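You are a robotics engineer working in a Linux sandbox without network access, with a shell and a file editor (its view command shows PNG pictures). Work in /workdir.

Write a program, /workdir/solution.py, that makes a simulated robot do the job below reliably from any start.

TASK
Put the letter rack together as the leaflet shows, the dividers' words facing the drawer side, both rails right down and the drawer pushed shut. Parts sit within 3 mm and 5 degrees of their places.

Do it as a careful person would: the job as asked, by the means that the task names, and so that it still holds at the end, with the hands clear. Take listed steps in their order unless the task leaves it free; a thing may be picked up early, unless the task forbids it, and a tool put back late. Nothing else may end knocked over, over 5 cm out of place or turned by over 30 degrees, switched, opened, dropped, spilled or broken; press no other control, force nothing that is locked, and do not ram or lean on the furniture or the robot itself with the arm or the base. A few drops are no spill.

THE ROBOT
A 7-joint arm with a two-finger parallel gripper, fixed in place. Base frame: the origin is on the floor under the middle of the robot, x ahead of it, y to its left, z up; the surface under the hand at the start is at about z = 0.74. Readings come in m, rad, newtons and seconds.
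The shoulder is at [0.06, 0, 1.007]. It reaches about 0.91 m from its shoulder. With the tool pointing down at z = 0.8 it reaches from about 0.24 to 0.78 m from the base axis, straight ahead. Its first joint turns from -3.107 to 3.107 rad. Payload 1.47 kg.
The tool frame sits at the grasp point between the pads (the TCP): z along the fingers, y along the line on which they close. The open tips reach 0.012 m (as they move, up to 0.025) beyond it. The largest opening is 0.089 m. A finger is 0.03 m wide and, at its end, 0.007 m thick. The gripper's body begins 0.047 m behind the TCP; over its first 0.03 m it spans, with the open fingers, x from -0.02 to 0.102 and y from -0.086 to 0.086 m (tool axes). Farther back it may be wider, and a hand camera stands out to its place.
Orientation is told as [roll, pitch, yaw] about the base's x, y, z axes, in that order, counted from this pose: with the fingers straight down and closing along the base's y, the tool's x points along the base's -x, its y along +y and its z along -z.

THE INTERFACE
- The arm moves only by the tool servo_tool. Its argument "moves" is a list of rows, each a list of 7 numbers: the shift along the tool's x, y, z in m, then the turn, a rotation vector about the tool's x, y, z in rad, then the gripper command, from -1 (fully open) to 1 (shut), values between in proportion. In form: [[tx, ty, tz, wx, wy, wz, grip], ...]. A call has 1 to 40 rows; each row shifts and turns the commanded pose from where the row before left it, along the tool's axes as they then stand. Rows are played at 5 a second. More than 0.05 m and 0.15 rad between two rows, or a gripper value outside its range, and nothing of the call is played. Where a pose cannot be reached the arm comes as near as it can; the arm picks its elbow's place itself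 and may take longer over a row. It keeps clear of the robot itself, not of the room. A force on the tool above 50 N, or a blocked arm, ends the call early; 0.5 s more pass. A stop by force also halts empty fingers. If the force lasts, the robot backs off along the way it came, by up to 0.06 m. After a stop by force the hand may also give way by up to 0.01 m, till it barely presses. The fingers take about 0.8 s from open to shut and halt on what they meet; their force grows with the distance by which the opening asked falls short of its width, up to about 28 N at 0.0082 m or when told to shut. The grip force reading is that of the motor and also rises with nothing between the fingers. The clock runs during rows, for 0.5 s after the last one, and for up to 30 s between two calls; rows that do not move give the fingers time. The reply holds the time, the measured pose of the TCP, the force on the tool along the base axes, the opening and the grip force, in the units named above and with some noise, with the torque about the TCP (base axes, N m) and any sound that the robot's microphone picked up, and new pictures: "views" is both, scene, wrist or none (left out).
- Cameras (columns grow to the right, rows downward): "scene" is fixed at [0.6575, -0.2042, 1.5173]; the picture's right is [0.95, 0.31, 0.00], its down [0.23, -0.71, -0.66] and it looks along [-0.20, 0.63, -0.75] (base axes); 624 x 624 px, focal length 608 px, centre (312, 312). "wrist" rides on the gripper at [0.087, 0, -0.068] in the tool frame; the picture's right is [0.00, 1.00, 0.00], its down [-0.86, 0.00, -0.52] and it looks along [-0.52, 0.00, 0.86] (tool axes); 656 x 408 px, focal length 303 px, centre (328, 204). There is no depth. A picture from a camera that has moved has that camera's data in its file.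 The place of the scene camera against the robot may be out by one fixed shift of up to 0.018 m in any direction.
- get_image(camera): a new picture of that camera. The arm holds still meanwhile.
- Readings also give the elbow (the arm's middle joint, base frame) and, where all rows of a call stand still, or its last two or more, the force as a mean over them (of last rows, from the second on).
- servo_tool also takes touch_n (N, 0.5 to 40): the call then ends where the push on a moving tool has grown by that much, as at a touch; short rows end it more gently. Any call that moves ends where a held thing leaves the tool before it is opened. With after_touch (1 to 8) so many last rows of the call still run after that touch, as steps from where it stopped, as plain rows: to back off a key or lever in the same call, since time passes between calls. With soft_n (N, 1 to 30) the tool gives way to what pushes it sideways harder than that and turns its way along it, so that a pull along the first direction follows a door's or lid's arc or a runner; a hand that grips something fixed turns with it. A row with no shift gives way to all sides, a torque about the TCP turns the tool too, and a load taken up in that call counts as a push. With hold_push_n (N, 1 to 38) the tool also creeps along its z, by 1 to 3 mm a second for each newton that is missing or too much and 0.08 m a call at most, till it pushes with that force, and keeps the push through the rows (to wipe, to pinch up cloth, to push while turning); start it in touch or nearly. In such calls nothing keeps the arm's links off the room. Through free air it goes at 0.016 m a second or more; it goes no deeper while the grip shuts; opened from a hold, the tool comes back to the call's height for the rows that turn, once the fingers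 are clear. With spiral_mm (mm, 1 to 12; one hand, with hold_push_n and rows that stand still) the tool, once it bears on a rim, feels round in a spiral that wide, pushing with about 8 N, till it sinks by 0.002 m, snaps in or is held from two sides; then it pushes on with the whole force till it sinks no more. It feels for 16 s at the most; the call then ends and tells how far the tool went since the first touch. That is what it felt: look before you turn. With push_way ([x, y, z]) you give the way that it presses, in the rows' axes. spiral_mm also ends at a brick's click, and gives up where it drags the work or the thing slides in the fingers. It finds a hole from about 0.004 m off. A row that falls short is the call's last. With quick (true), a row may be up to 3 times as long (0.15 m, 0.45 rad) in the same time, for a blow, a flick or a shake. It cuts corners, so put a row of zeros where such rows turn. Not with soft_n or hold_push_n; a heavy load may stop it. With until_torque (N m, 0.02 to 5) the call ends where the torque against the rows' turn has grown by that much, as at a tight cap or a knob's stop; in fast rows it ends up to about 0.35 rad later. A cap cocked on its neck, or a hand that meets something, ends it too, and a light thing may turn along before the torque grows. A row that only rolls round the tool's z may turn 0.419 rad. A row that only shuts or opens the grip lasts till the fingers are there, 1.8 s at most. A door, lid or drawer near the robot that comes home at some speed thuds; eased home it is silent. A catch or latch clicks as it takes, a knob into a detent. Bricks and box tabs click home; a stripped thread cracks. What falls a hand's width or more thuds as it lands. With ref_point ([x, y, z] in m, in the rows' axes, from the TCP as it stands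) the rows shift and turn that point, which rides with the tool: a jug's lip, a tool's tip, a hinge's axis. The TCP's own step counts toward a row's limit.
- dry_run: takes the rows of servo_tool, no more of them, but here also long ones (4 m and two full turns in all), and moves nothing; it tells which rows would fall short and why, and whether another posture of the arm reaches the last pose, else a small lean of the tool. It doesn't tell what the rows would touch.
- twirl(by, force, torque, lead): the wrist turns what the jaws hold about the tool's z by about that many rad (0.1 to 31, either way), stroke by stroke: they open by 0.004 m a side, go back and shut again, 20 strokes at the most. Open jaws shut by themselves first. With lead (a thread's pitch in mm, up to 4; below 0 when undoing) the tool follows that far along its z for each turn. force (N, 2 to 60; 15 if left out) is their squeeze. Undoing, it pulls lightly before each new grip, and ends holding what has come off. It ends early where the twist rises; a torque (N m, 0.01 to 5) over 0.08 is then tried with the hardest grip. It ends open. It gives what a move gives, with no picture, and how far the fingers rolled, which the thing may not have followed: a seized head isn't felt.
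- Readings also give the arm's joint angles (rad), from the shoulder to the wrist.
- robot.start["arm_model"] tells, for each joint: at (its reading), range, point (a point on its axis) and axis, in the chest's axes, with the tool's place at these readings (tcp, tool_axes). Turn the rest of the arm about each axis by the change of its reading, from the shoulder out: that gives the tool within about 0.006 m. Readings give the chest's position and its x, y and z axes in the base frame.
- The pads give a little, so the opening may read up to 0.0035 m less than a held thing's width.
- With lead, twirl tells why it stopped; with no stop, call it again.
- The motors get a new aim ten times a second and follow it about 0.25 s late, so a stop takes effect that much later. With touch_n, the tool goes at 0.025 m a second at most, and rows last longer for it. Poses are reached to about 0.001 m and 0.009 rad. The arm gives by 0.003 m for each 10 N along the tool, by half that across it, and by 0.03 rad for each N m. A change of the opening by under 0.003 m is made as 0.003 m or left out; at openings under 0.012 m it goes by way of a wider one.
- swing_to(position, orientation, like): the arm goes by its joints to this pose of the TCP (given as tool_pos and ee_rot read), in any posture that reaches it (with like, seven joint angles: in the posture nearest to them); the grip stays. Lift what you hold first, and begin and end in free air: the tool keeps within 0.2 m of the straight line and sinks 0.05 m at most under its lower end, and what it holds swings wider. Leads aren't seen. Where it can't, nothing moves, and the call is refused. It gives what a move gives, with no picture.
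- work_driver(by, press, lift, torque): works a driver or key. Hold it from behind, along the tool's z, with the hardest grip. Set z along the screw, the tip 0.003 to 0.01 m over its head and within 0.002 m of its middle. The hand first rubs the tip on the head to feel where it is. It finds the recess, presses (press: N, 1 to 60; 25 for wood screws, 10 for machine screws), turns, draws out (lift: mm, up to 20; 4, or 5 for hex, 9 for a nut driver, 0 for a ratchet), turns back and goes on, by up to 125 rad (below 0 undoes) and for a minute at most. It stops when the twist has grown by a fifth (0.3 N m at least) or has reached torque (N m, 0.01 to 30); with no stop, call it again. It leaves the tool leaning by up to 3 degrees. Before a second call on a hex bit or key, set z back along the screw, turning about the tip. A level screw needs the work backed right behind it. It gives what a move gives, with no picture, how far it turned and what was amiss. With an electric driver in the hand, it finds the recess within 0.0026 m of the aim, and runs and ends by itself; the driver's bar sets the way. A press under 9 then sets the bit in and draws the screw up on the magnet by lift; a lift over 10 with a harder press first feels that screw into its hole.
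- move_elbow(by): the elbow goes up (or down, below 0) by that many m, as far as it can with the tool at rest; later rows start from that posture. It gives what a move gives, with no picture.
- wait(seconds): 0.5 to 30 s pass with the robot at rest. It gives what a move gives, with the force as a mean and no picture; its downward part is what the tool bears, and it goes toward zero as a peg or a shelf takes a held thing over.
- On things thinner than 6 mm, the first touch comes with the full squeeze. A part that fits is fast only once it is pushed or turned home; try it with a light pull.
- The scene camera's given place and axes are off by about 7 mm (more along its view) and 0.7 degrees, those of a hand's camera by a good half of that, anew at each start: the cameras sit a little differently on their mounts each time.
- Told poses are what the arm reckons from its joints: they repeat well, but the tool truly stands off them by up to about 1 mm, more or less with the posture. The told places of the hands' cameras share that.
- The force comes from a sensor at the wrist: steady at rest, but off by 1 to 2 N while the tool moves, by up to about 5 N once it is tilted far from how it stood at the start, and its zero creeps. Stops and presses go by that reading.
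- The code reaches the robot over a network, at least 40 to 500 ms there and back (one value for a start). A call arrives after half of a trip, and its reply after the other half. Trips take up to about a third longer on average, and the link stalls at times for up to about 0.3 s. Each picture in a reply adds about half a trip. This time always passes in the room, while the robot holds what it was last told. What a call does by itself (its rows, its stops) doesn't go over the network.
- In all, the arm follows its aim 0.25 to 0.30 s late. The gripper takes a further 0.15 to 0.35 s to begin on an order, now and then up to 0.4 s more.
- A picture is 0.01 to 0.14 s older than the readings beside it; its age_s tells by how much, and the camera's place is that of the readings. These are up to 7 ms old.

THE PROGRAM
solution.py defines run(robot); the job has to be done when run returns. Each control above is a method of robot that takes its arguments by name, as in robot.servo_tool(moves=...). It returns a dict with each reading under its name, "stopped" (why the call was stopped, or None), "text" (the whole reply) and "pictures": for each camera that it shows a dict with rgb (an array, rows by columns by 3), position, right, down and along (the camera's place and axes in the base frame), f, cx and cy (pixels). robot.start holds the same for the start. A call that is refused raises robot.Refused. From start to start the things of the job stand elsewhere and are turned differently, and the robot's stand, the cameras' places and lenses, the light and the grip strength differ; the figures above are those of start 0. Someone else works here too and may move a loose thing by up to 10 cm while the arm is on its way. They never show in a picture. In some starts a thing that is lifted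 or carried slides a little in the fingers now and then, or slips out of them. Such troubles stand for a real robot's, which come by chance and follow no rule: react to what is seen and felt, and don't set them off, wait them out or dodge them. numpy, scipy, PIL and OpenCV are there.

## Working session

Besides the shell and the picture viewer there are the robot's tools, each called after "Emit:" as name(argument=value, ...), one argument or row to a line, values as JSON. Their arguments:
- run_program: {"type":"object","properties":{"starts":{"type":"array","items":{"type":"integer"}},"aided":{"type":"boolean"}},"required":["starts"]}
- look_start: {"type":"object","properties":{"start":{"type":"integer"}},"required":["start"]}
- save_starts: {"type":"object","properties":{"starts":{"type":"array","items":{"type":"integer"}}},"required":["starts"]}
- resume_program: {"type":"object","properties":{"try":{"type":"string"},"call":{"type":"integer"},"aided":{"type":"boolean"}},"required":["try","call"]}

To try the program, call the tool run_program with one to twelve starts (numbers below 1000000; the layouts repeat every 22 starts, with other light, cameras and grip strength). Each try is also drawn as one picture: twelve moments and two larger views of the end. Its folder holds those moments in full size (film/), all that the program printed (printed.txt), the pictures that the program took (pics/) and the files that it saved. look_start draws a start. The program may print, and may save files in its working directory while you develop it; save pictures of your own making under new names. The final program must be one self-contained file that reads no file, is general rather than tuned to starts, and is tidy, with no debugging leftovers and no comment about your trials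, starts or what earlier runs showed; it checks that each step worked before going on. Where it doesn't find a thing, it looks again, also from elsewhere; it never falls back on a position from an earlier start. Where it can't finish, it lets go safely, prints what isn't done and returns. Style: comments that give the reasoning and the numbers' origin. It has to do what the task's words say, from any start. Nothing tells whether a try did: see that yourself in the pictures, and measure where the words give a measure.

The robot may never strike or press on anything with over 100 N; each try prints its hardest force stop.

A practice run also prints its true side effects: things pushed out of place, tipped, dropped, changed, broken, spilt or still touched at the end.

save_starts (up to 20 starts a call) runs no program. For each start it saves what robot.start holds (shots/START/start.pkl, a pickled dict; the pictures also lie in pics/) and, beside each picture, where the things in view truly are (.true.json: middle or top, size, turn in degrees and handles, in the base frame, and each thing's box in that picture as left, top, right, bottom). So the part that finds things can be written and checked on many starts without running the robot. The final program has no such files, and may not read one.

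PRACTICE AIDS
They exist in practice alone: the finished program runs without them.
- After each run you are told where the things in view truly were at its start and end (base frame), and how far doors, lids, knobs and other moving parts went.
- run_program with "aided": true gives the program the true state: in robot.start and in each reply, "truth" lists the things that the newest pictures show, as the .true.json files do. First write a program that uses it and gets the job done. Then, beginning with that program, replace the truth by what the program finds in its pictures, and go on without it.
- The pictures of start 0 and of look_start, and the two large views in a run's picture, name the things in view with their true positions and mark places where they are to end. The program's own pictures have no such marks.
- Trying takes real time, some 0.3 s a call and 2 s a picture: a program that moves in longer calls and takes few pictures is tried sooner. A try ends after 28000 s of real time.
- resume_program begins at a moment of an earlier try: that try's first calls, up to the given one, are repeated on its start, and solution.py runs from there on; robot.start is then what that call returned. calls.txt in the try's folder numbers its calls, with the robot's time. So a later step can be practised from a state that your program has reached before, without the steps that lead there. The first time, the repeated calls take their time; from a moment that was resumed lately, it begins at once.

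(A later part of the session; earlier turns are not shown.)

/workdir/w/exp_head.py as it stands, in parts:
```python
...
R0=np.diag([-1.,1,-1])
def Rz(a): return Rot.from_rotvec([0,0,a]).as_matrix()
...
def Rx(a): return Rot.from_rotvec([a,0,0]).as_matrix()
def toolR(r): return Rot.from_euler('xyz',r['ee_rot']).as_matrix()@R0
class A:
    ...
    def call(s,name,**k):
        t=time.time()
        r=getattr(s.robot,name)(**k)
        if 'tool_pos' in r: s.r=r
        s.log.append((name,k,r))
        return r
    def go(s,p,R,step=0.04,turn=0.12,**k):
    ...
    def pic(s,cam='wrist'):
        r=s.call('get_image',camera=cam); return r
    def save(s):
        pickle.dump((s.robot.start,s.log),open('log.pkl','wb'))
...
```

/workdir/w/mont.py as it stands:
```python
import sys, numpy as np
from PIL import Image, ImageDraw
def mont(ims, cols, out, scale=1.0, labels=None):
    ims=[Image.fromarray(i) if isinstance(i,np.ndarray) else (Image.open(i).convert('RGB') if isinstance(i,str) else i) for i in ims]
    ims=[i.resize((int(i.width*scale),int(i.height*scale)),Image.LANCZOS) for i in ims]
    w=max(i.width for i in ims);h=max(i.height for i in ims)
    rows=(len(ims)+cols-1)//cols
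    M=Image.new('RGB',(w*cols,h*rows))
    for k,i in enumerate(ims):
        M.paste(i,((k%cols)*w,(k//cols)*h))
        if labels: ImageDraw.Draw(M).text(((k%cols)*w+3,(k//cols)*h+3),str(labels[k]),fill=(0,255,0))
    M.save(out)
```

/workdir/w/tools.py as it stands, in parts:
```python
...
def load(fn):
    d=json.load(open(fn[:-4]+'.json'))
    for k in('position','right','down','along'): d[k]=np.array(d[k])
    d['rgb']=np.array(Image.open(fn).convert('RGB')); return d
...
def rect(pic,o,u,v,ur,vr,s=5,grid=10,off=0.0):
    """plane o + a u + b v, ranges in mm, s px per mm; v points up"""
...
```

Emit:
run_program(
  starts=[19],
)

```text
start 19: the program ran to its end; ended at 68 s after 39 calls; force stops 0; side effects: none; picture: runs/005_start19/film.png
truly, at the start (base frame, m): letter rack base middle [0.591, 0.392, 0.761], turned -138.0 degrees; red divider middle [0.325, 0.556, 0.784], turned -41.0 degrees; yellow divider middle [0.289, 0.515, 0.794], turned -41.0 degrees; green divider middle [0.397, 0.639, 0.804], turned -41.0 degrees; blue divider middle [0.361, 0.598, 0.814], turned -41.0 degrees; notched rail middle [0.682, 0.267, 0.766], turned 46.0 degrees; notched rail middle [0.718, 0.233, 0.766], turned 46.0 degrees; pen cup middle [0.831, 0.242, 0.783], turned -44.0 degrees; stamp drawer middle [0.745, 0.152, 0.759], turned -44.0 degrees; divider tray middle [0.351, 0.586, 0.749], turned -41.0 degrees
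truly, at the end (base frame, m): letter rack base middle [0.591, 0.392, 0.761], turned -138.0 degrees; red divider middle [0.325, 0.556, 0.784], turned -41.0 degrees; green divider middle [0.397, 0.639, 0.804], turned -41.0 degrees; blue divider middle [0.361, 0.598, 0.814], turned -41.0 degrees; notched rail middle [0.682, 0.267, 0.766], turned 46.0 degrees; notched rail middle [0.718, 0.233, 0.766], turned 46.0 degrees; pen cup middle [0.831, 0.242, 0.783], turned -44.0 degrees; stamp drawer middle [0.745, 0.152, 0.759], turned -44.0 degrees; fittings tray middle [0.743, 0.229, 0.749], turned -44.0 degrees; divider tray middle [0.351, 0.586, 0.749], turned -41.0 degrees
.501] 40.6 [0.0, 0.0, -0.2]
0.0002 [0.5004, 0.2003, 0.8982] [0.005, 0.0, -1.501] 41.8 [-0.1, 0.0, -0.3]
0.0002 [0.5004, 0.2003, 0.8982] [0.005, 0.0, -1.501] 43.0 [0.0, 0.0, -0.2]
0.0002 [0.5004, 0.2003, 0.8982] [0.005, 0.0, -1.501] 44.2 [-0.1, 0.0, -0.2]
-0.0002 [0.5004, 0.2003, 0.8982] [0.005, 0.0, -1.501] 45.4 [-0.2, 0.1, -0.3]
-0.0002 [0.5004, 0.2003, 0.8982] [0.005, 0.0, -1.501] 46.6 [-0.1, -0.1, -0.2]
0.0005 [0.5012, 0.2009, 0.8983] [0.005, 0.0, -1.501] 47.8 [0.2, -0.1, 0.0]
-0.0005 [0.5005, 0.2006, 0.8982] [0.005, 0.0, -1.501] 49.0 [0.0, -0.2, 0.3]
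0.001 [0.5019, 0.1999, 0.8983] [0.005, 0.0, -1.501] 50.1 [-0.2, 0.3, 0.2]
-0.001 [0.5008, 0.2007, 0.8983] [0.005, 0.0, -1.501] 51.3 [0.0, 0.2, 0.4]
0 [0.5008, 0.2006, 0.8982] [0.005, 0.0, -1.501] 52.5 [0.0, 0.1, 0.3]
rot 0.002 [0.5008, 0.2006, 0.8982] [0.005, 0.0, -1.501] 53.7
rot 0.002 [0.5008, 0.2006, 0.8982] [0.005, 0.0, -1.501] 54.9
rot 0.002 [0.5008, 0.2006, 0.8982] [0.005, 0.0, -1.501] 56.0
rot -0.002 [0.5008, 0.2006, 0.8982] [0.005, 0.0, -1.501] 57.2
rot -0.002 [0.5008, 0.2006, 0.8982] [0.005, 0.0, -1.501] 58.4
rot 0.005 [0.5008, 0.2006, 0.8982] [0.005, 0.0, -1.501] 59.6
rot -0.005 [0.5008, 0.2006, 0.8982] [0.005, 0.0, -1.501] 60.8
rot 0 [0.5008, 0.2006, 0.8982] [0.005, 0.0, -1.501] 62.0
[0.5008, 0.2006, 0.8982] [0.005, 0.0, -1.501] 63.5
[0.5008, 0.2006, 0.8982] [0.005, 0.0, -1.501] 64.9
[0.5008, 0.2006, 0.8982] [0.005, 0.0, -1.501] 66.4
t: 66.4
tool_pos: [0.5008, 0.2006, 0.8982]
ee_rot: [0.005, 0.0, -1.501]
wrist_force: [0.1, 0.2, 0.3]
mean force: [0.02, 0.12, 0.36]
wrist_torque: [-0.03, 0.01, 0.01]
opening: 0.0059
finger_force: 0.1
joint angles: [0.826, 0.133, -0.41, 2.103, 0.065, 0.913, -1.26]
elbow: [0.134, 0.0491, 1.291]
chest position: [-0.0002, 0.0001, 1.0069]
chest axes: [[1.0, 0.0, 0.0], [0.0, 1.0, 0.0], [0.0, 0.0, 1.0]]
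{'stopped': None, 'text': 'would fall short: row 1 (row 1: the arm is stretched; short by 0.264 m and 0.0 rad; no clear posture reaches the last pose from here)', 'would fall short': 'row 1 (row 1: the arm is stretched; short by 0.264 m and 0.0 rad; no clear posture reaches the last pose from here)', 'pictures': {}}
{'stopped': None, 'text': 'would fall short: row 1 (row 1: joint 7 at its end (1 is at the shoulder); short by 0.002 m and 0.855 rad; another posture of the arm reaches the last pose)', 'would fall short': 'row 1 (row 1: joint 7 at its end (1 is at the shoulder); short by 0.002 m and 0.855 rad; another posture of the arm reaches the last pose)', 'pictures': {}}
```

```bash
cd /workdir/w; head -16 ../runs/005_start19/printed.txt; python3 -c "
from tools import *
f=sorted(glob.glob('../runs/005_start19/pics/*scene.png'))[1:]
print([x[-13:] for x in f])
st,log=pickle.load(open('../runs/005_start19/log.pkl','rb'))
L=[r for n,k,r in log if r['pictures']]
from exp_head import toolR
ims=[]
for i in (0,2,4,6,7,8):
    r=L[i];R=toolR(r);p=np.array(r['tool_pos'])
    if i<8: ims.append(rect(r['pictures']['scene'],p+R[:,0]*(-.015),R[:,1],-R[:,2],(-100,100),(-40,150),3,10))
    else: ims.append(rect(r['pictures']['scene'],p,R[:,0],-R[:,2],(-80,120),(-40,150),3,10))
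mont(ims,3,'a.png')
mont([L[i]['pictures']['wrist']['rgb'] for i in(2,4,6,7)],2,'b.png',.75)
"
```

```text
[0.654  0.0962 1.0364]
120.45433723609885
go [0.654 0.096 0.986] err mm [0.2 1.2 0.6] mrad [1.1 4.1 2.3] None 2.8 [0.368, 0.471, -0.281, 1.368, 0.131, 1.325, -2.021]
-1 0.0888 0.1 4.4 [0.6542, 0.0966, 0.9863]
-0.5 0.0667 0.0 6.8 [0.6542, 0.0966, 0.9862]
0 0.0448 0.0 9.3 [0.6542, 0.0966, 0.9862]
0.33 0.03 0.1 11.7 [0.6542, 0.0966, 0.9862]
0.6 0.0181 0.0 14.3 [0.6542, 0.0966, 0.9862]
0.75 0.0108 0.0 16.5 [0.6542, 0.0966, 0.9862]
0.865 0.0059 0.1 18.8 [0.6542, 0.0966, 0.9862]
1 0.0 22.2 21.1 [0.6542, 0.0966, 0.9862]
go [0.654 0.096 0.986] err mm [0.3 0.2 0.4] mrad [ 1.7  1.  -6.9] None 25.3 [0.572, 0.508, -0.564, 1.377, 0.272, 1.333, -0.524]
go [0.654 0.096 0.986] err mm [ 0.  -0.2  0.4] mrad [ 0.3 -4.5 -4.3] None 30.7 [0.738, 0.574, -0.819, 1.377, 0.419, 1.363, 0.951]
go [0.5 0.2 0.9] err mm [ 0.9  0.  -1.7] mrad [ 0.5 -7.   3. ] None 38.2 [0.827, 0.133, -0.412, 2.101, 0.063, 0.913, -1.264]
0 [0.5004, 0.2003, 0.8982] [0.005, 0.0, -1.501] 39.4 [0.0, 0.1, -0.2]
0 [0.5004, 0.2003, 0.8982] [0.005, 0.0, -1.501] 40.6 [0.0, 0.0, -0.2]
['002_scene.png', '003_scene.png', '004_scene.png', '005_scene.png', '006_scene.png', '007_scene.png', '008_scene.png', '009_scene.png', '011_scene.png', '013_scene.png']
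```

View /workdir/w/a.png

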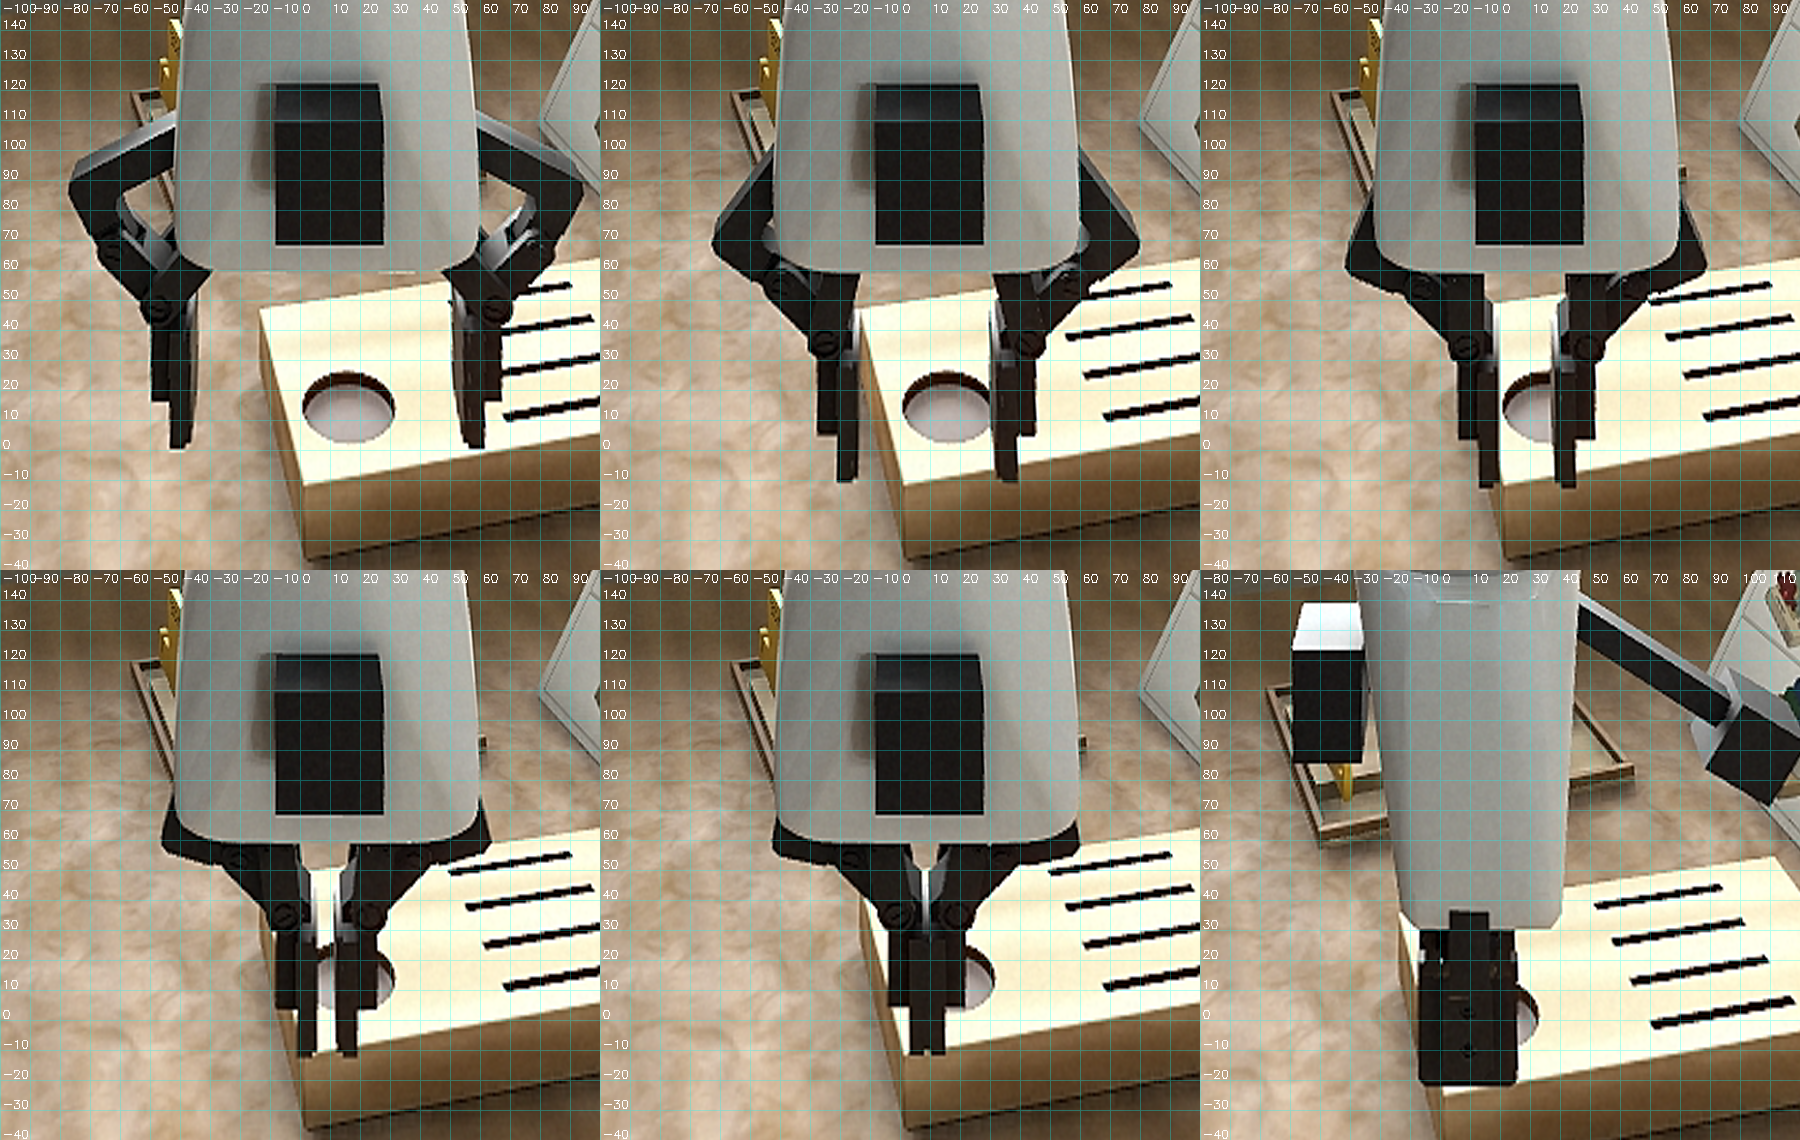

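View /workdir/w/b.png

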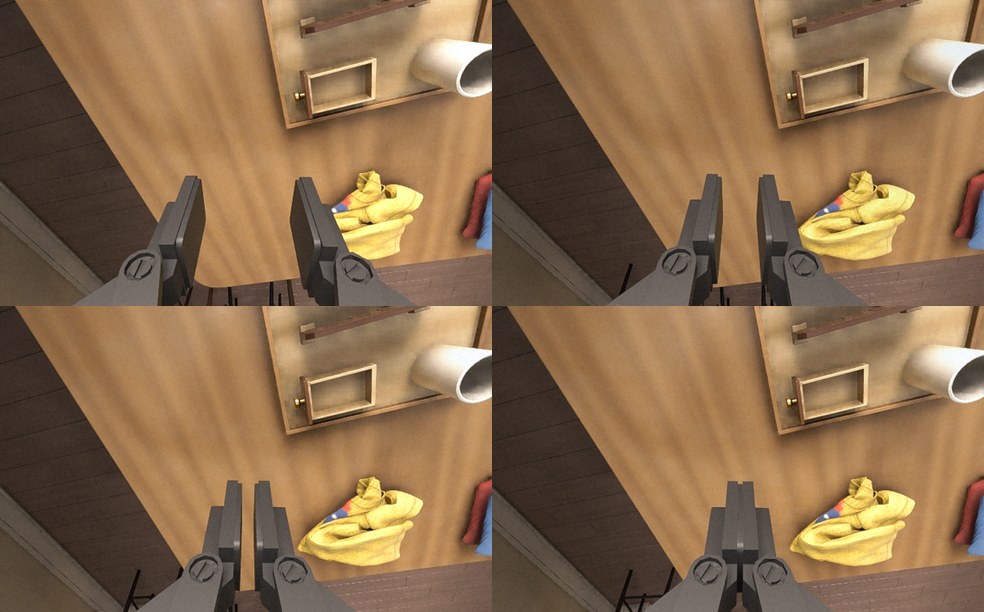

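```bash
cd /workdir
cat w/exp_head.py > solution.py; cat >> solution.py <<'E'
def run(robot):
    a=A(robot)
    d=np.radians
    def still(g,n=1,**k):
        a.g=g; r=a.call('servo_tool',moves=[[0,0,0,0,0,0,g]]*n,**k); print('grip',g,r['opening'],r['finger_force'],r['wrist_force'],r['wrist_torque'],r['t']); return r
    R=Rz(-.812)@R0
    c=np.array([.3493,.5973,.881])
    a.g=.5
    a.go(c+[0,0,.12],R); a.go(c+[0,0,.05],R,views='wrist')
    a.go(c+[0,0,.005],R,step=.01); a.go(c+[0,0,.005],R,views='wrist')
    still(1,views='wrist')
    r=a.go(c+[0,0,.03],R,step=.004,views='wrist'); print(r['text'])
    a.go(c+[0,0,.16],R,views='wrist'); print(a.call('wait',seconds=1)['text'])
    sc=robot.start['pictures']['scene']
    q=sc['position']+0.95*sc['along']; print(q)
    a.go([.52,.2,1.1],Rz(.2-np.pi)@R0@Rx(0),views='both')
    a.go([.52,.2,1.1],Rx(-.6)@Rz(.2-np.pi)@R0,views='both')
    Rb=Rz(-.8362); b=np.array([.4858,.3746,.782]); R=Rb@R0
    s=b+Rb@[-.035,.045,.122+.005]
    a.go(s+[0,0,.06],R,views='both')
    a.go(s+[0,0,.02],R,step=.01,views='wrist')
    for st in [.0002]*8+[-.0002]*8:
        r=a.call('servo_tool',moves=[[0,st,0,0,0,0,a.g]]); print(st,np.round(Rb.T@(r['tool_pos']-s)*1e3,1),r['ee_rot'],r['joint angles'])
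    for st in [.003]*6+[-.003]*6:
        r=a.call('servo_tool',moves=[[0,0,0,0,0,st,a.g]]); print('rot',st,np.round(Rb.T@(r['tool_pos']-s)*1e3,1),r['ee_rot'],r['joint angles'])
    for i in range(6): a.go(s+[0,0,.015],R)
    a.pic()
    r=a.go(s+[0,0,-.002],R,step=.002,touch_n=5,views='both'); print(r['text'])
    if r['tool_pos'][2]>s[2]+.005:
        r=a.call('servo_tool',moves=[[0,0,0,0,0,0,1]]*3,hold_push_n=10,spiral_mm=3,views='both'); print(r['text'])
    still(.6,views='wrist')
    a.go(s+[0,0,.08],R,views='both')
    # base by the recess
    a.g=.33
    R=Rb@Rz(-np.pi/2)@R0
    g=b+Rb@[.0856+.0275,.02,.025-.008]
    a.go(g+[0,0,.18],R); a.go(g+[0,0,.03],R,views='wrist'); r=a.go(g+[0,0,-.005],R,step=.003,touch_n=4,views='wrist'); print(r['text'])
    p=np.array(r['tool_pos'])+[0,0,.0015]; a.go(p,R)
    still(1,views='both')
    r=a.go(p+[-.08,-.08,0],R,step=.008,views='both'); print(r['text'])
    r=a.go(p+[-.08,-.08,0],Rz(.7)@R,step=.008,turn=.04,views='both'); print(r['text'])
    still(.33)
    a.go(p+[-.08,-.08,.15],Rz(.7)@R,views='both')
    a.save()
E
```

```text
(no output)
```

Emit:
run_program(
  starts=[4],
)

```text
start 4: the program ran to its end; ended at 117 s after 60 calls; force stops 0; side effects: none; picture: runs/006_start4/film.png
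truly, at the start (base frame, m): letter rack base middle [0.486, 0.375, 0.761], turned -48.0 degrees; red divider middle [0.31, 0.559, 0.784], turned -46.0 degrees; yellow divider middle [0.27, 0.522, 0.794], turned -46.0 degrees; green divider middle [0.39, 0.635, 0.804], turned -46.0 degrees; blue divider middle [0.35, 0.597, 0.814], turned -46.0 degrees; notched rail middle [0.673, 0.254, 0.766], turned 37.0 degrees; notched rail middle [0.702, 0.214, 0.766], turned 37.0 degrees; pen cup middle [0.815, 0.204, 0.783], turned -53.0 degrees; stamp drawer middle [0.716, 0.13, 0.759], turned -53.0 degrees; divider tray middle [0.339, 0.587, 0.749], turned -46.0 degrees
truly, at the end (base frame, m): letter rack base middle [0.39, 0.28, 0.761], turned -43.0 degrees; green divider middle [0.39, 0.635, 0.804], turned -46.0 degrees; blue divider middle [0.392, 0.333, 0.837], turned -43.0 degrees; notched rail middle [0.673, 0.254, 0.766], turned 37.0 degrees; notched rail middle [0.702, 0.214, 0.766], turned 37.0 degrees; pen cup middle [0.815, 0.204, 0.783], turned -53.0 degrees; stamp drawer middle [0.716, 0.13, 0.759], turned -53.0 degrees; fittings tray middle [0.726, 0.207, 0.749], turned -53.0 degrees; divider tray middle [0.339, 0.587, 0.749], turned -46.0 degrees; leaflet middle [0.735, 0.594, 0.873], turned -39.0 degrees
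, 0.929, -0.293]
go [0.576 0.304 0.794] err mm [0.7 0.3 5.9] mrad [0.9 3.5 4. ] stopped in row 12: the force on the tool changed by as much as was asked; the commanded pose now lies on the row's line, as far along as the tool got 102.0 [0.698, 0.641, -0.201, 1.653, 0.161, 0.867, -0.307]
t: 102.0
tool_pos: [0.5772, 0.3044, 0.7999]
ee_rot: [-0.003, -0.002, -2.403]
wrist_force: [-0.3, -0.3, 0.5]
wrist_torque: [0.04, 0.0, 0.0]
opening: 0.03
finger_force: 0.1
joint angles: [0.698, 0.641, -0.201, 1.653, 0.161, 0.867, -0.307]
elbow: [0.2329, 0.1309, 1.211]
joints allow a turn about the tool's z of: [3.84, -3.316]
chest position: [-0.0001, 0.0001, 1.0069]
chest axes: [[1.0, 0.0, 0.0], [0.0, 1.0, 0.0], [0.0, 0.0, 1.0]]
stopped in row 12: the force on the tool changed by as much as was asked; the commanded pose now lies on the row's line, as far along as the tool got
go [0.577 0.304 0.801] err mm [-0.2 -0.2 -0.3] mrad [ 1.9 -5.1 -5. ] None 103.2 [0.702, 0.634, -0.204, 1.665, 0.161, 0.853, -0.297]
grip 1 0.0152 23.3 [0.2, -0.8, 0.0] [0.03, 0.0, 0.26] 104.6
go [0.497 0.224 0.801] err mm [2.  2.1 0.5] mrad [ 11.  -5. -38.] None 108.7 [0.703, 0.33, -0.232, 2.149, 0.133, 0.667, -0.318]
t: 108.7
tool_pos: [0.4992, 0.2265, 0.8019]
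ee_rot: [-0.005, 0.011, -2.445]
wrist_force: [4.0, 3.5, 0.1]
wrist_torque: [0.12, -0.29, -0.9]
opening: 0.0201
finger_force: 23.1
joint angles: [0.703, 0.33, -0.232, 2.149, 0.133, 0.667, -0.318]
elbow: [0.1771, 0.083, 1.268]
joints allow a turn about the tool's z of: [4.014, -3.491]
chest position: [0.0, 0.0002, 1.0069]
chest axes: [[1.0, 0.0, -0.0001], [0.0, 1.0, -0.0001], [0.0001, 0.0001, 1.0]]
go [0.497 0.224 0.801] err mm [0.4 0.1 0.7] mrad [ -1.4   4.2 -17. ] None 113.8 [0.581, 0.323, -0.11, 2.145, 0.056, 0.679, -0.984]
t: 113.8
tool_pos: [0.4976, 0.2245, 0.8021]
ee_rot: [-0.004, -0.002, -1.724]
wrist_force: [3.9, 5.8, 0.1]
wrist_torque: [0.15, -0.03, -1.32]
opening: 0.0399
finger_force: 22.7
joint angles: [0.581, 0.323, -0.11, 2.145, 0.056, 0.679, -0.984]
elbow: [0.1821, 0.073, 1.2681]
joints allow a turn about the tool's z of: [4.712, -2.793]
chest position: [0.0001, 0.0003, 1.0069]
chest axes: [[1.0, 0.0, -0.0002], [0.0, 1.0, -0.0002], [0.0002, 0.0002, 1.0]]
grip 0.33 0.035 22.9 [2.2, 4.2, -0.1] [0.13, -0.11, -1.1] 115.1
go [0.497 0.224 0.951] err mm [ -2.5  -1.6 -59.5] mrad [-6.7  2.8 36. ] stopped in row 3: the held thing left the tool; the commanded pose is now the measured one 116.4 [0.574, 0.152, -0.103, 2.082, 0.014, 0.913, -1.007]
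```

```bash
cd /workdir/w; grep -v "^elbow\|^chest\|^joints allow\|^joint angles\|^t: " ../runs/006_start4/printed.txt | head -90 | cut -c1-200; ls ../runs/006_start4/pics/*.png | xargs -n1 basename | tr '\n' ' '
```

```text
go [0.349 0.597 1.001] err mm [-0.2 -0.5  1.5] mrad [ 5.7 -0.2 -1. ] None 3.0 [1.122, 0.768, -0.009, 0.833, 0.009, 1.538, -1.213]
go [0.349 0.597 0.931] err mm [-0.2 -0.2 -1.4] mrad [-2.9 -2.8 -1. ] None 5.0 [1.121, 0.742, 0.0, 1.082, -0.003, 1.319, -1.206]
go [0.349 0.597 0.886] err mm [0.1 0.7 0.7] mrad [-4.8  5.1  0. ] None 7.0 [1.138, 0.771, -0.031, 1.155, 0.026, 1.222, -1.222]
go [0.349 0.597 0.886] err mm [-0.1  0.4 -0.4] mrad [ 5.6 -1.6 -0. ] None 8.1 [1.14, 0.757, -0.031, 1.185, 0.024, 1.194, -1.222]
grip 1 0.0061 21.9 [0.2, -0.1, 0.2] [0.01, 0.0, -0.01] 9.9
go [0.349 0.597 0.911] err mm [0.2 1.1 0.2] mrad [-2.9 -2.8 -1. ] None 12.3 [1.14, 0.754, -0.03, 1.115, 0.017, 1.274, -1.216]
tool_pos: [0.3495, 0.5984, 0.9112]
ee_rot: [0.0, -0.004, -0.813]
wrist_force: [0.0, 0.1, -0.5]
wrist_torque: [-0.01, 0.0, -0.01]
opening: 0.0061
finger_force: 22.3
go [0.349 0.597 1.041] err mm [ 0.  -1.8 -0.5] mrad [3.6 0.6 8. ] None 14.3 [1.121, 0.956, -0.014, 0.382, 0.014, 1.799, -1.222]
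tool_pos: [0.3491, 0.5955, 1.04]
ee_rot: [0.002, 0.003, -0.804]
wrist_force: [0.0, -0.2, -0.5]
mean force: [0.0, -0.11, -0.47]
wrist_torque: [0.04, 0.0, 0.0]
opening: 0.0061
finger_force: 22.5
[0.516055 0.174635 1.075725]
go [0.52 0.2  1.1 ] err mm [-0.1  1.9  0.8] mrad [-0.4  2.  -4.4] None 20.7 [0.764, 0.099, -0.379, 1.545, 0.038, 1.506, 0.19]
go [0.52 0.2  1.1 ] err mm [-0.4 -2.1 -0.6] mrad [-2.7  2.2 -0.9] None 23.7 [0.944, 0.387, -0.401, 1.251, -0.372, 1.847, 0.3]
go [0.496 0.431 0.969] err mm [-0.2  1.8  0.9] mrad [-1.  -6.3  5.2] None 29.3 [0.745, 0.501, 0.054, 1.358, -0.033, 1.281, -1.51]
go [0.496 0.431 0.929] err mm [ 0.3 -0.2 -0.6] mrad [ 4.8 -2.4 -2.8] None 31.4 [0.766, 0.513, 0.014, 1.456, -0.005, 1.168, -1.52]
0.0002 [ 0.4  0.  19.4] [0.005, 0.002, -0.839] [0.766, 0.513, 0.014, 1.456, -0.005, 1.168, -1.52]
0.0002 [ 0.4  0.  19.4] [0.005, 0.002, -0.839] [0.766, 0.513, 0.014, 1.456, -0.005, 1.168, -1.52]
0.0002 [ 0.4  0.  19.4] [0.005, 0.002, -0.839] [0.766, 0.513, 0.014, 1.456, -0.005, 1.168, -1.52]
0.0002 [ 0.5  0.4 19.3] [-0.004, 0.005, -0.84] [0.764, 0.522, 0.016, 1.442, -0.002, 1.182, -1.524]
0.0002 [ 0.4  0.4 19.3] [-0.003, 0.007, -0.839] [0.764, 0.522, 0.016, 1.442, -0.002, 1.182, -1.524]
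0.0002 [ 0.9  1.  19.2] [-0.004, 0.005, -0.84] [0.763, 0.525, 0.016, 1.436, -0.002, 1.183, -1.524]
0.0002 [ 0.7  1.2 20.1] [-0.004, 0.005, -0.84] [0.764, 0.525, 0.016, 1.435, -0.002, 1.185, -1.524]
0.0002 [ 0.7  1.2 20.1] [-0.004, 0.005, -0.84] [0.764, 0.525, 0.016, 1.435, -0.002, 1.185, -1.524]
-0.0002 [ 0.7  1.2 20.1] [-0.004, 0.005, -0.84] [0.764, 0.525, 0.016, 1.435, -0.002, 1.185, -1.524]
-0.0002 [ 0.7  1.2 20.1] [-0.004, 0.005, -0.84] [0.764, 0.525, 0.016, 1.435, -0.002, 1.185, -1.524]
-0.0002 [ 0.7  1.2 20.1] [-0.004, 0.005, -0.84] [0.764, 0.525, 0.016, 1.435, -0.002, 1.185, -1.524]
-0.0002 [ 0.7  1.2 20.1] [-0.004, 0.005, -0.84] [0.764, 0.525, 0.016, 1.435, -0.002, 1.185, -1.524]
-0.0002 [ 0.5  0.2 20.1] [-0.004, 0.005, -0.84] [0.764, 0.52, 0.016, 1.442, -0.002, 1.182, -1.524]
-0.0002 [ 0.6  0.3 19.9] [-0.004, 0.005, -0.84] [0.764, 0.522, 0.016, 1.44, -0.002, 1.182, -1.524]
-0.0002 [ 0.6  0.3 20. ] [-0.004, 0.005, -0.84] [0.764, 0.522, 0.016, 1.44, -0.002, 1.182, -1.524]
-0.0002 [ 0.5  0.2 19.9] [-0.004, 0.005, -0.84] [0.764, 0.522, 0.016, 1.44, -0.002, 1.182, -1.524]
rot 0.003 [ 0.6  0.3 20. ] [-0.004, 0.005, -0.84] [0.764, 0.522, 0.016, 1.44, -0.002, 1.182, -1.524]
rot 0.003 [ 0.6  0.3 19.8] [-0.004, 0.005, -0.848] [0.764, 0.522, 0.016, 1.442, -0.002, 1.182, -1.515]
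rot 0.003 [ 0.6  0.3 19.8] [-0.004, 0.005, -0.848] [0.764, 0.522, 0.016, 1.442, -0.002, 1.182, -1.515]
rot 0.003 [ 0.6  0.3 19.8] [-0.004, 0.005, -0.848] [0.764, 0.522, 0.016, 1.442, -0.002, 1.182, -1.515]
rot 0.003 [ 0.6  0.3 19.7] [-0.004, 0.005, -0.857] [0.766, 0.522, 0.014, 1.442, 0.0, 1.182, -1.506]
rot 0.003 [ 0.6  0.3 19.6] [-0.004, 0.005, -0.857] [0.766, 0.522, 0.014, 1.442, 0.0, 1.182, -1.506]
rot -0.003 [ 0.6  0.3 19.6] [-0.004, 0.005, -0.857] [0.766, 0.522, 0.014, 1.442, 0.0, 1.182, -1.506]
rot -0.003 [ 0.6  0.3 19.6] [-0.004, 0.005, -0.857] [0.766, 0.522, 0.014, 1.442, 0.0, 1.182, -1.506]
rot -0.003 [ 0.4  0.3 19.5] [-0.004, 0.005, -0.848] [0.764, 0.522, 0.016, 1.442, -0.002, 1.182, -1.515]
rot -0.003 [ 0.5  0.3 19.6] [-0.004, 0.005, -0.848] [0.764, 0.522, 0.016, 1.442, -0.002, 1.182, -1.515]
rot -0.003 [ 0.5  0.2 20.1] [-0.003, 0.005, -0.839] [0.764, 0.522, 0.017, 1.44, -0.003, 1.183, -1.522]
rot -0.003 [ 0.6  0.3 20.3] [-0.003, 0.005, -0.839] [0.764, 0.522, 0.017, 1.44, -0.003, 1.183, -1.522]
go [0.496 0.431 0.924] err mm [-0.  -0.2 -0.5] mrad [ 4.8 -2.4 -3.8] None 62.7 [0.766, 0.515, 0.017, 1.468, -0.007, 1.154, -1.52]
go [0.496 0.431 0.924] err mm [-0.1 -0.4  0.6] mrad [-2.4 -4.8  6.2] None 63.8 [0.768, 0.518, 0.016, 1.457, -0.014, 1.162, -1.522]
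go [0.496 0.431 0.924] err mm [-0.4  0.7 -0.9] mrad [-4.8  2.4 -3.8] None 64.8 [0.768, 0.529, 0.017, 1.445, -0.01, 1.173, -1.515]
go [0.496 0.431 0.924] err mm [ 0.1 -0.   0.3] mrad [ 4.5  5.4 -3.8] None 65.8 [0.763, 0.522, 0.019, 1.452, -0.003, 1.168, -1.522]
go [0.496 0.431 0.924] err mm [-0.  -0.   0.3] mrad [-2.4 -4.8  5.2] None 67.0 [0.768, 0.518, 0.017, 1.459, -0.014, 1.162, -1.522]
go [0.496 0.431 0.924] err mm [ 0.3 -0.   0.1] mrad [-4.8  2.4 -3.8] None 68.1 [0.766, 0.525, 0.017, 1.447, -0.01, 1.173, -1.517]
go [0.496 0.431 0.907] err mm [0.7 0.2 7.5] mrad [ 7.7 -2.5 -2.8] stopped in row 9: the force on the tool changed by as much as was asked; the commanded pose now lies on the row's line, as far along a
tool_pos: [0.4964, 0.4309, 0.9145]
ee_rot: [0.007, 0.004, -0.839]
wrist_force: [0.0, -0.3, 0.2]
wrist_torque: [0.03, 0.01, 0.01]
opening: 0.0061
finger_force: 22.1
stopped in row 9: the force on the tool changed by as much as was asked; the commanded pose now lies on the row's line, as far along as the tool got
tool_pos: [0.4954, 0.4299, 0.9137]
ee_rot: [0.014, 0.007, -0.819]
wrist_force: [-1.6, 2.3, 6.9]
mean force: [-0.59, -0.9, 7.39]
wrist_torque: [0.04, 0.04, -0.41]
opening: 0.0065
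finger_force: 22.0
the tool went since the first touch: [-0.0016, -0.0016, -0.0008]
grip 0.6 0.0179 0.1 [0.0, -0.1, 0.1] [0.0, 0.0, -0.01] 90.9
go [0.496 0.431 0.989] err mm [ 1.  -1.5 -6.5] mrad [ -7.6   4.  -10.8] None 92.5 [0.74, 0.504, 0.052, 1.312, -0.03, 1.333, -1.503]
go [0.576 0.304 0.979] err mm [0.6 0.2 0.2] mrad [ 4.2 -1.6  0. ] None 96.7 [0.688, 0.45, -0.206, 1.415, 0.096, 1.283, -0.26]
go [0.576 0.304 0.829] err mm [-1.  -0.7 -0.6] mrad [-9.1  1.2  4. ] None 98.5 [0.714, 0.593, -0.218, 1.642, 0.145, 0.929, -0.293]
go [0.576 0.304 0.794] err mm [0.7 0.3 5.9] mrad [0.9 3.5 4. ] stopped in row 12: the force on the tool changed by as much as was asked; the commanded pose now lies on the row's line, as far along as 
tool_pos: [0.5772, 0.3044, 0.7999]
ee_rot: [-0.003, -0.002, -2.403]
wrist_force: [-0.3, -0.3, 0.5]
wrist_torque: [0.04, 0.0, 0.0]
opening: 0.03
finger_force: 0.1
stopped in row 12: the force on the tool changed by as much as was asked; the commanded pose now lies on the row's line, as far along as the tool got
go [0.577 0.304 0.801] err mm [-0.2 -0.2 -0.3] mrad [ 1.9 -5.1 -5. ] None 103.2 [0.702, 0.634, -0.204, 1.665, 0.161, 0.853, -0.297]
grip 1 0.0152 23.3 [0.2, -0.8, 0.0] [0.03, 0.0, 0.26] 104.6
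go [0.497 0.224 0.801] err mm [2.  2.1 0.5] mrad [ 11.  -5. -38.] None 108.7 [0.703, 0.33, -0.232, 2.149, 0.133, 0.667, -0.318]
000_scene.png 000_wrist.png 002_wrist.png 005_wrist.png 006_wrist.png 007_wrist.png 009_wrist.png 011_scene.png 011_wrist.png 012_scene.png 012_wrist.png 013_scene.png 013_wrist.png 014_wrist.png 056_wrist.png 057_scene.png 057_wrist.png 058_scene.png 058_wrist.png 059_wrist.png 060_scene.png 060_wrist.png 062_wrist.png 064_wrist.png 066_scene.png 066_wrist.png 067_scene.png 067_wrist.png 068_scene.png 068_wrist.png 070_scene.png 070_wrist.png 
```

```bash
cd /workdir/w; python3 -c "
from tools import *
D='../runs/006_start4/pics/'
def c(n,box,s): 
    i=Image.open(D+n+'.png').crop(box); return i.resize((int(i.width*s),int(i.height*s)),Image.BICUBIC)
st,log=pickle.load(open('../runs/006_start4/log.pkl','rb'))
L=[r for n,k,r in log if 'scene' in r['pictures']]
from exp_head import toolR
r=L[0];R=toolR(r);p=np.array(r['tool_pos'])
ims=[rect(r['pictures']['scene'],p,R[:,0],-R[:,2],(-100,100),(-150,-30),3,10)]
ims+=[D+'014_wrist.png',c('056_wrist',(218,0,438,140),3),c('058_scene',(200,200,420,340),3),D+'059_wrist.png',D+'064_wrist.png',D+'068_wrist.png',c('068_scene',(0,200,624,600),1),c('070_scene',(0,200,624,600),1)]
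mont(ims,3,'a.png')
"
```

```text
(no output)
```

View /workdir/w/a.png

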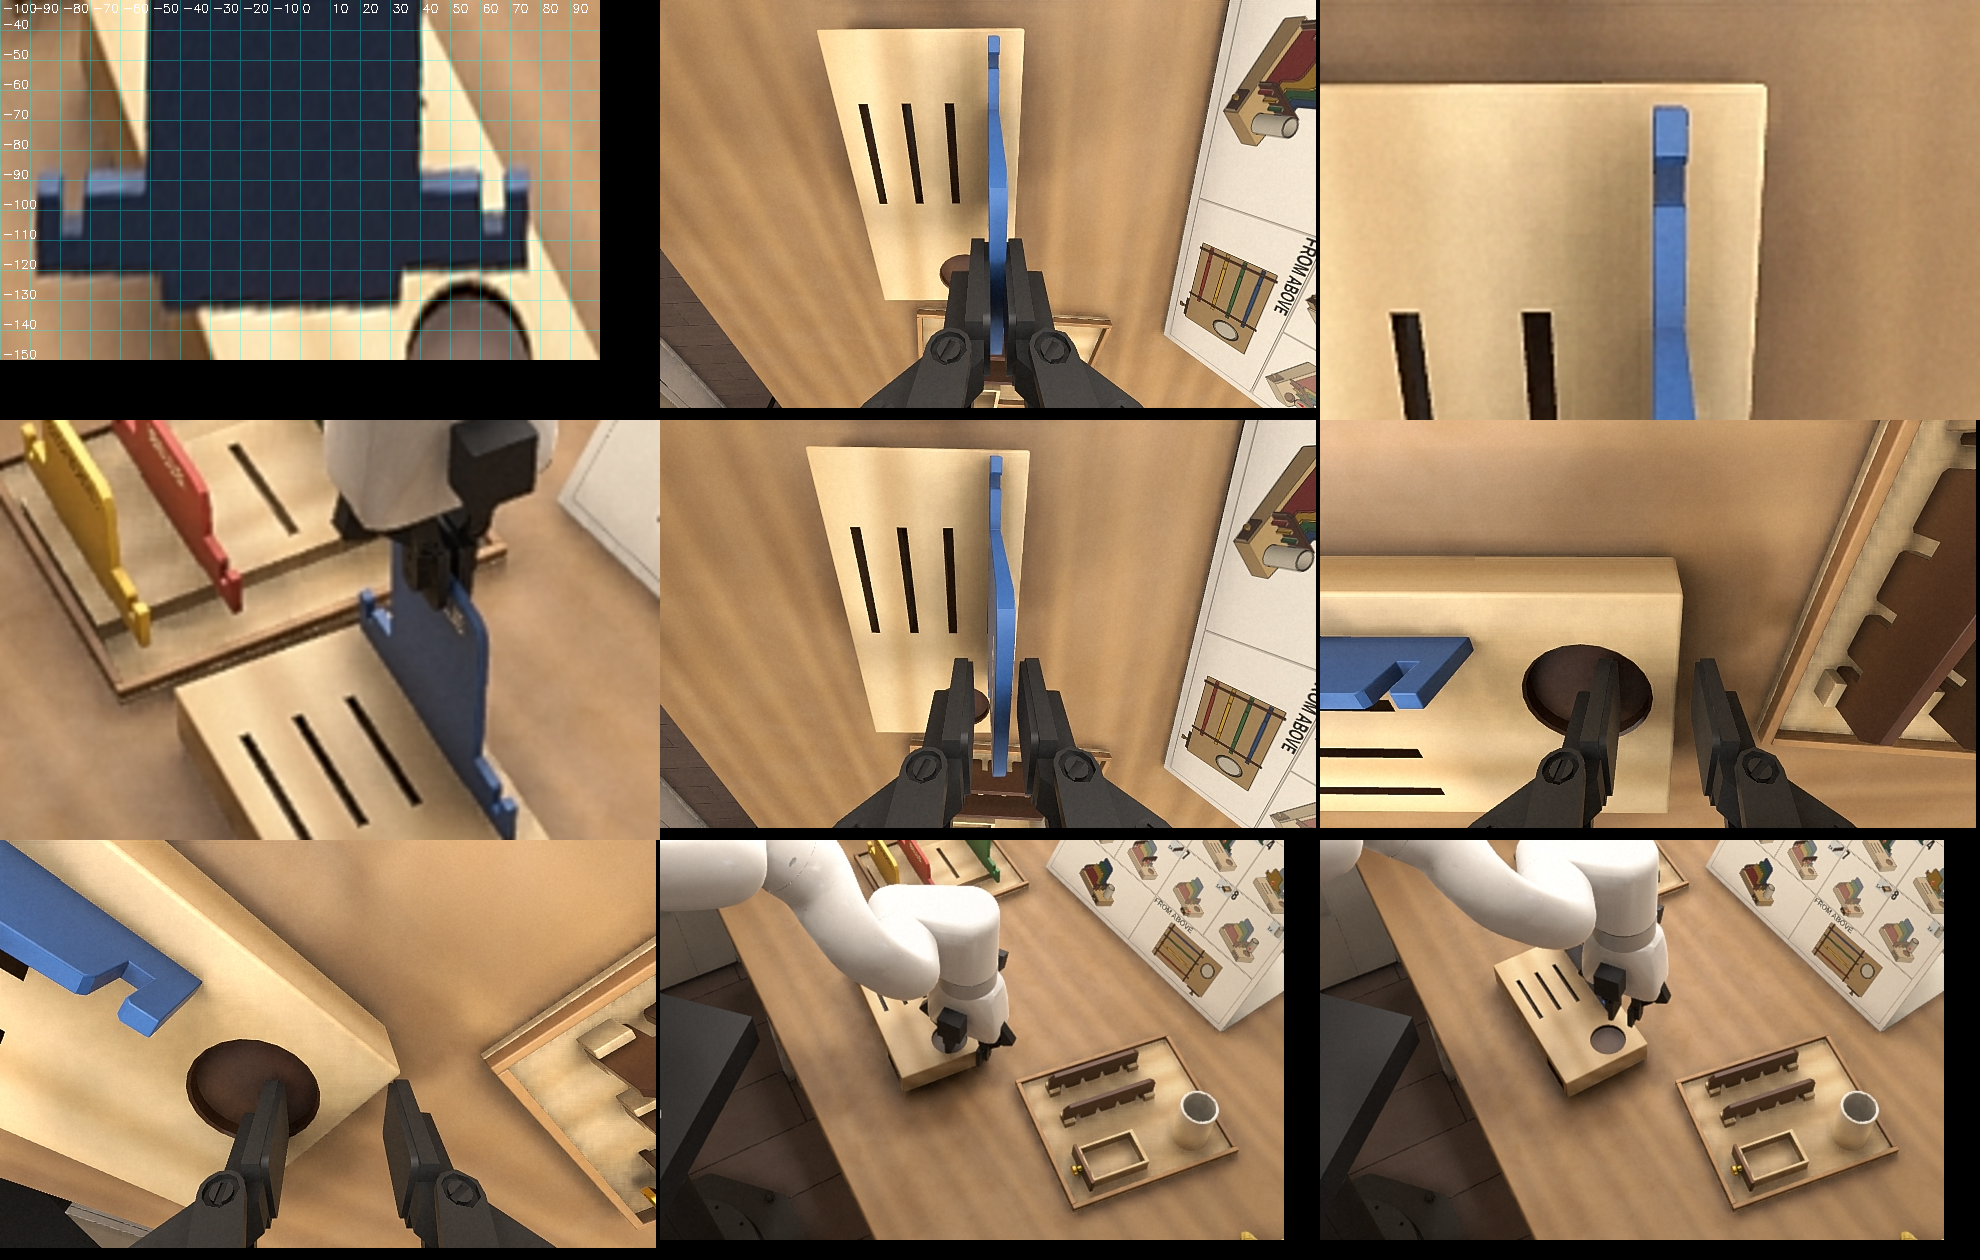

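```bash
cd /workdir
cd w; python3 -c "
from tools import *
ims=[];r=[0,1,2,5,7,9,10,11,12,13,14,21]
for i in r:
    p=load(f'../shots/{i}/pics/000_scene.png')
    T=json.load(open(f'../shots/{i}/pics/000_scene.true.json'))['things']
    g=[t for t in T if t['name']=='red divider'][0]['centre'];w=[t for t in T if t['name']=='stamp drawer'][0]['centre']
    m=(np.array(g)+w)/2;a=np.arctan2(m[1],m[0]-.06);R=Rz(a)
    ims.append(rect(p,[.06,0,.74],-R[:,1],R[:,0],(-500,500),(150,950),.5,100))
mont(ims,4,'a.png',1,r)
"
```

```text
(no output)
```

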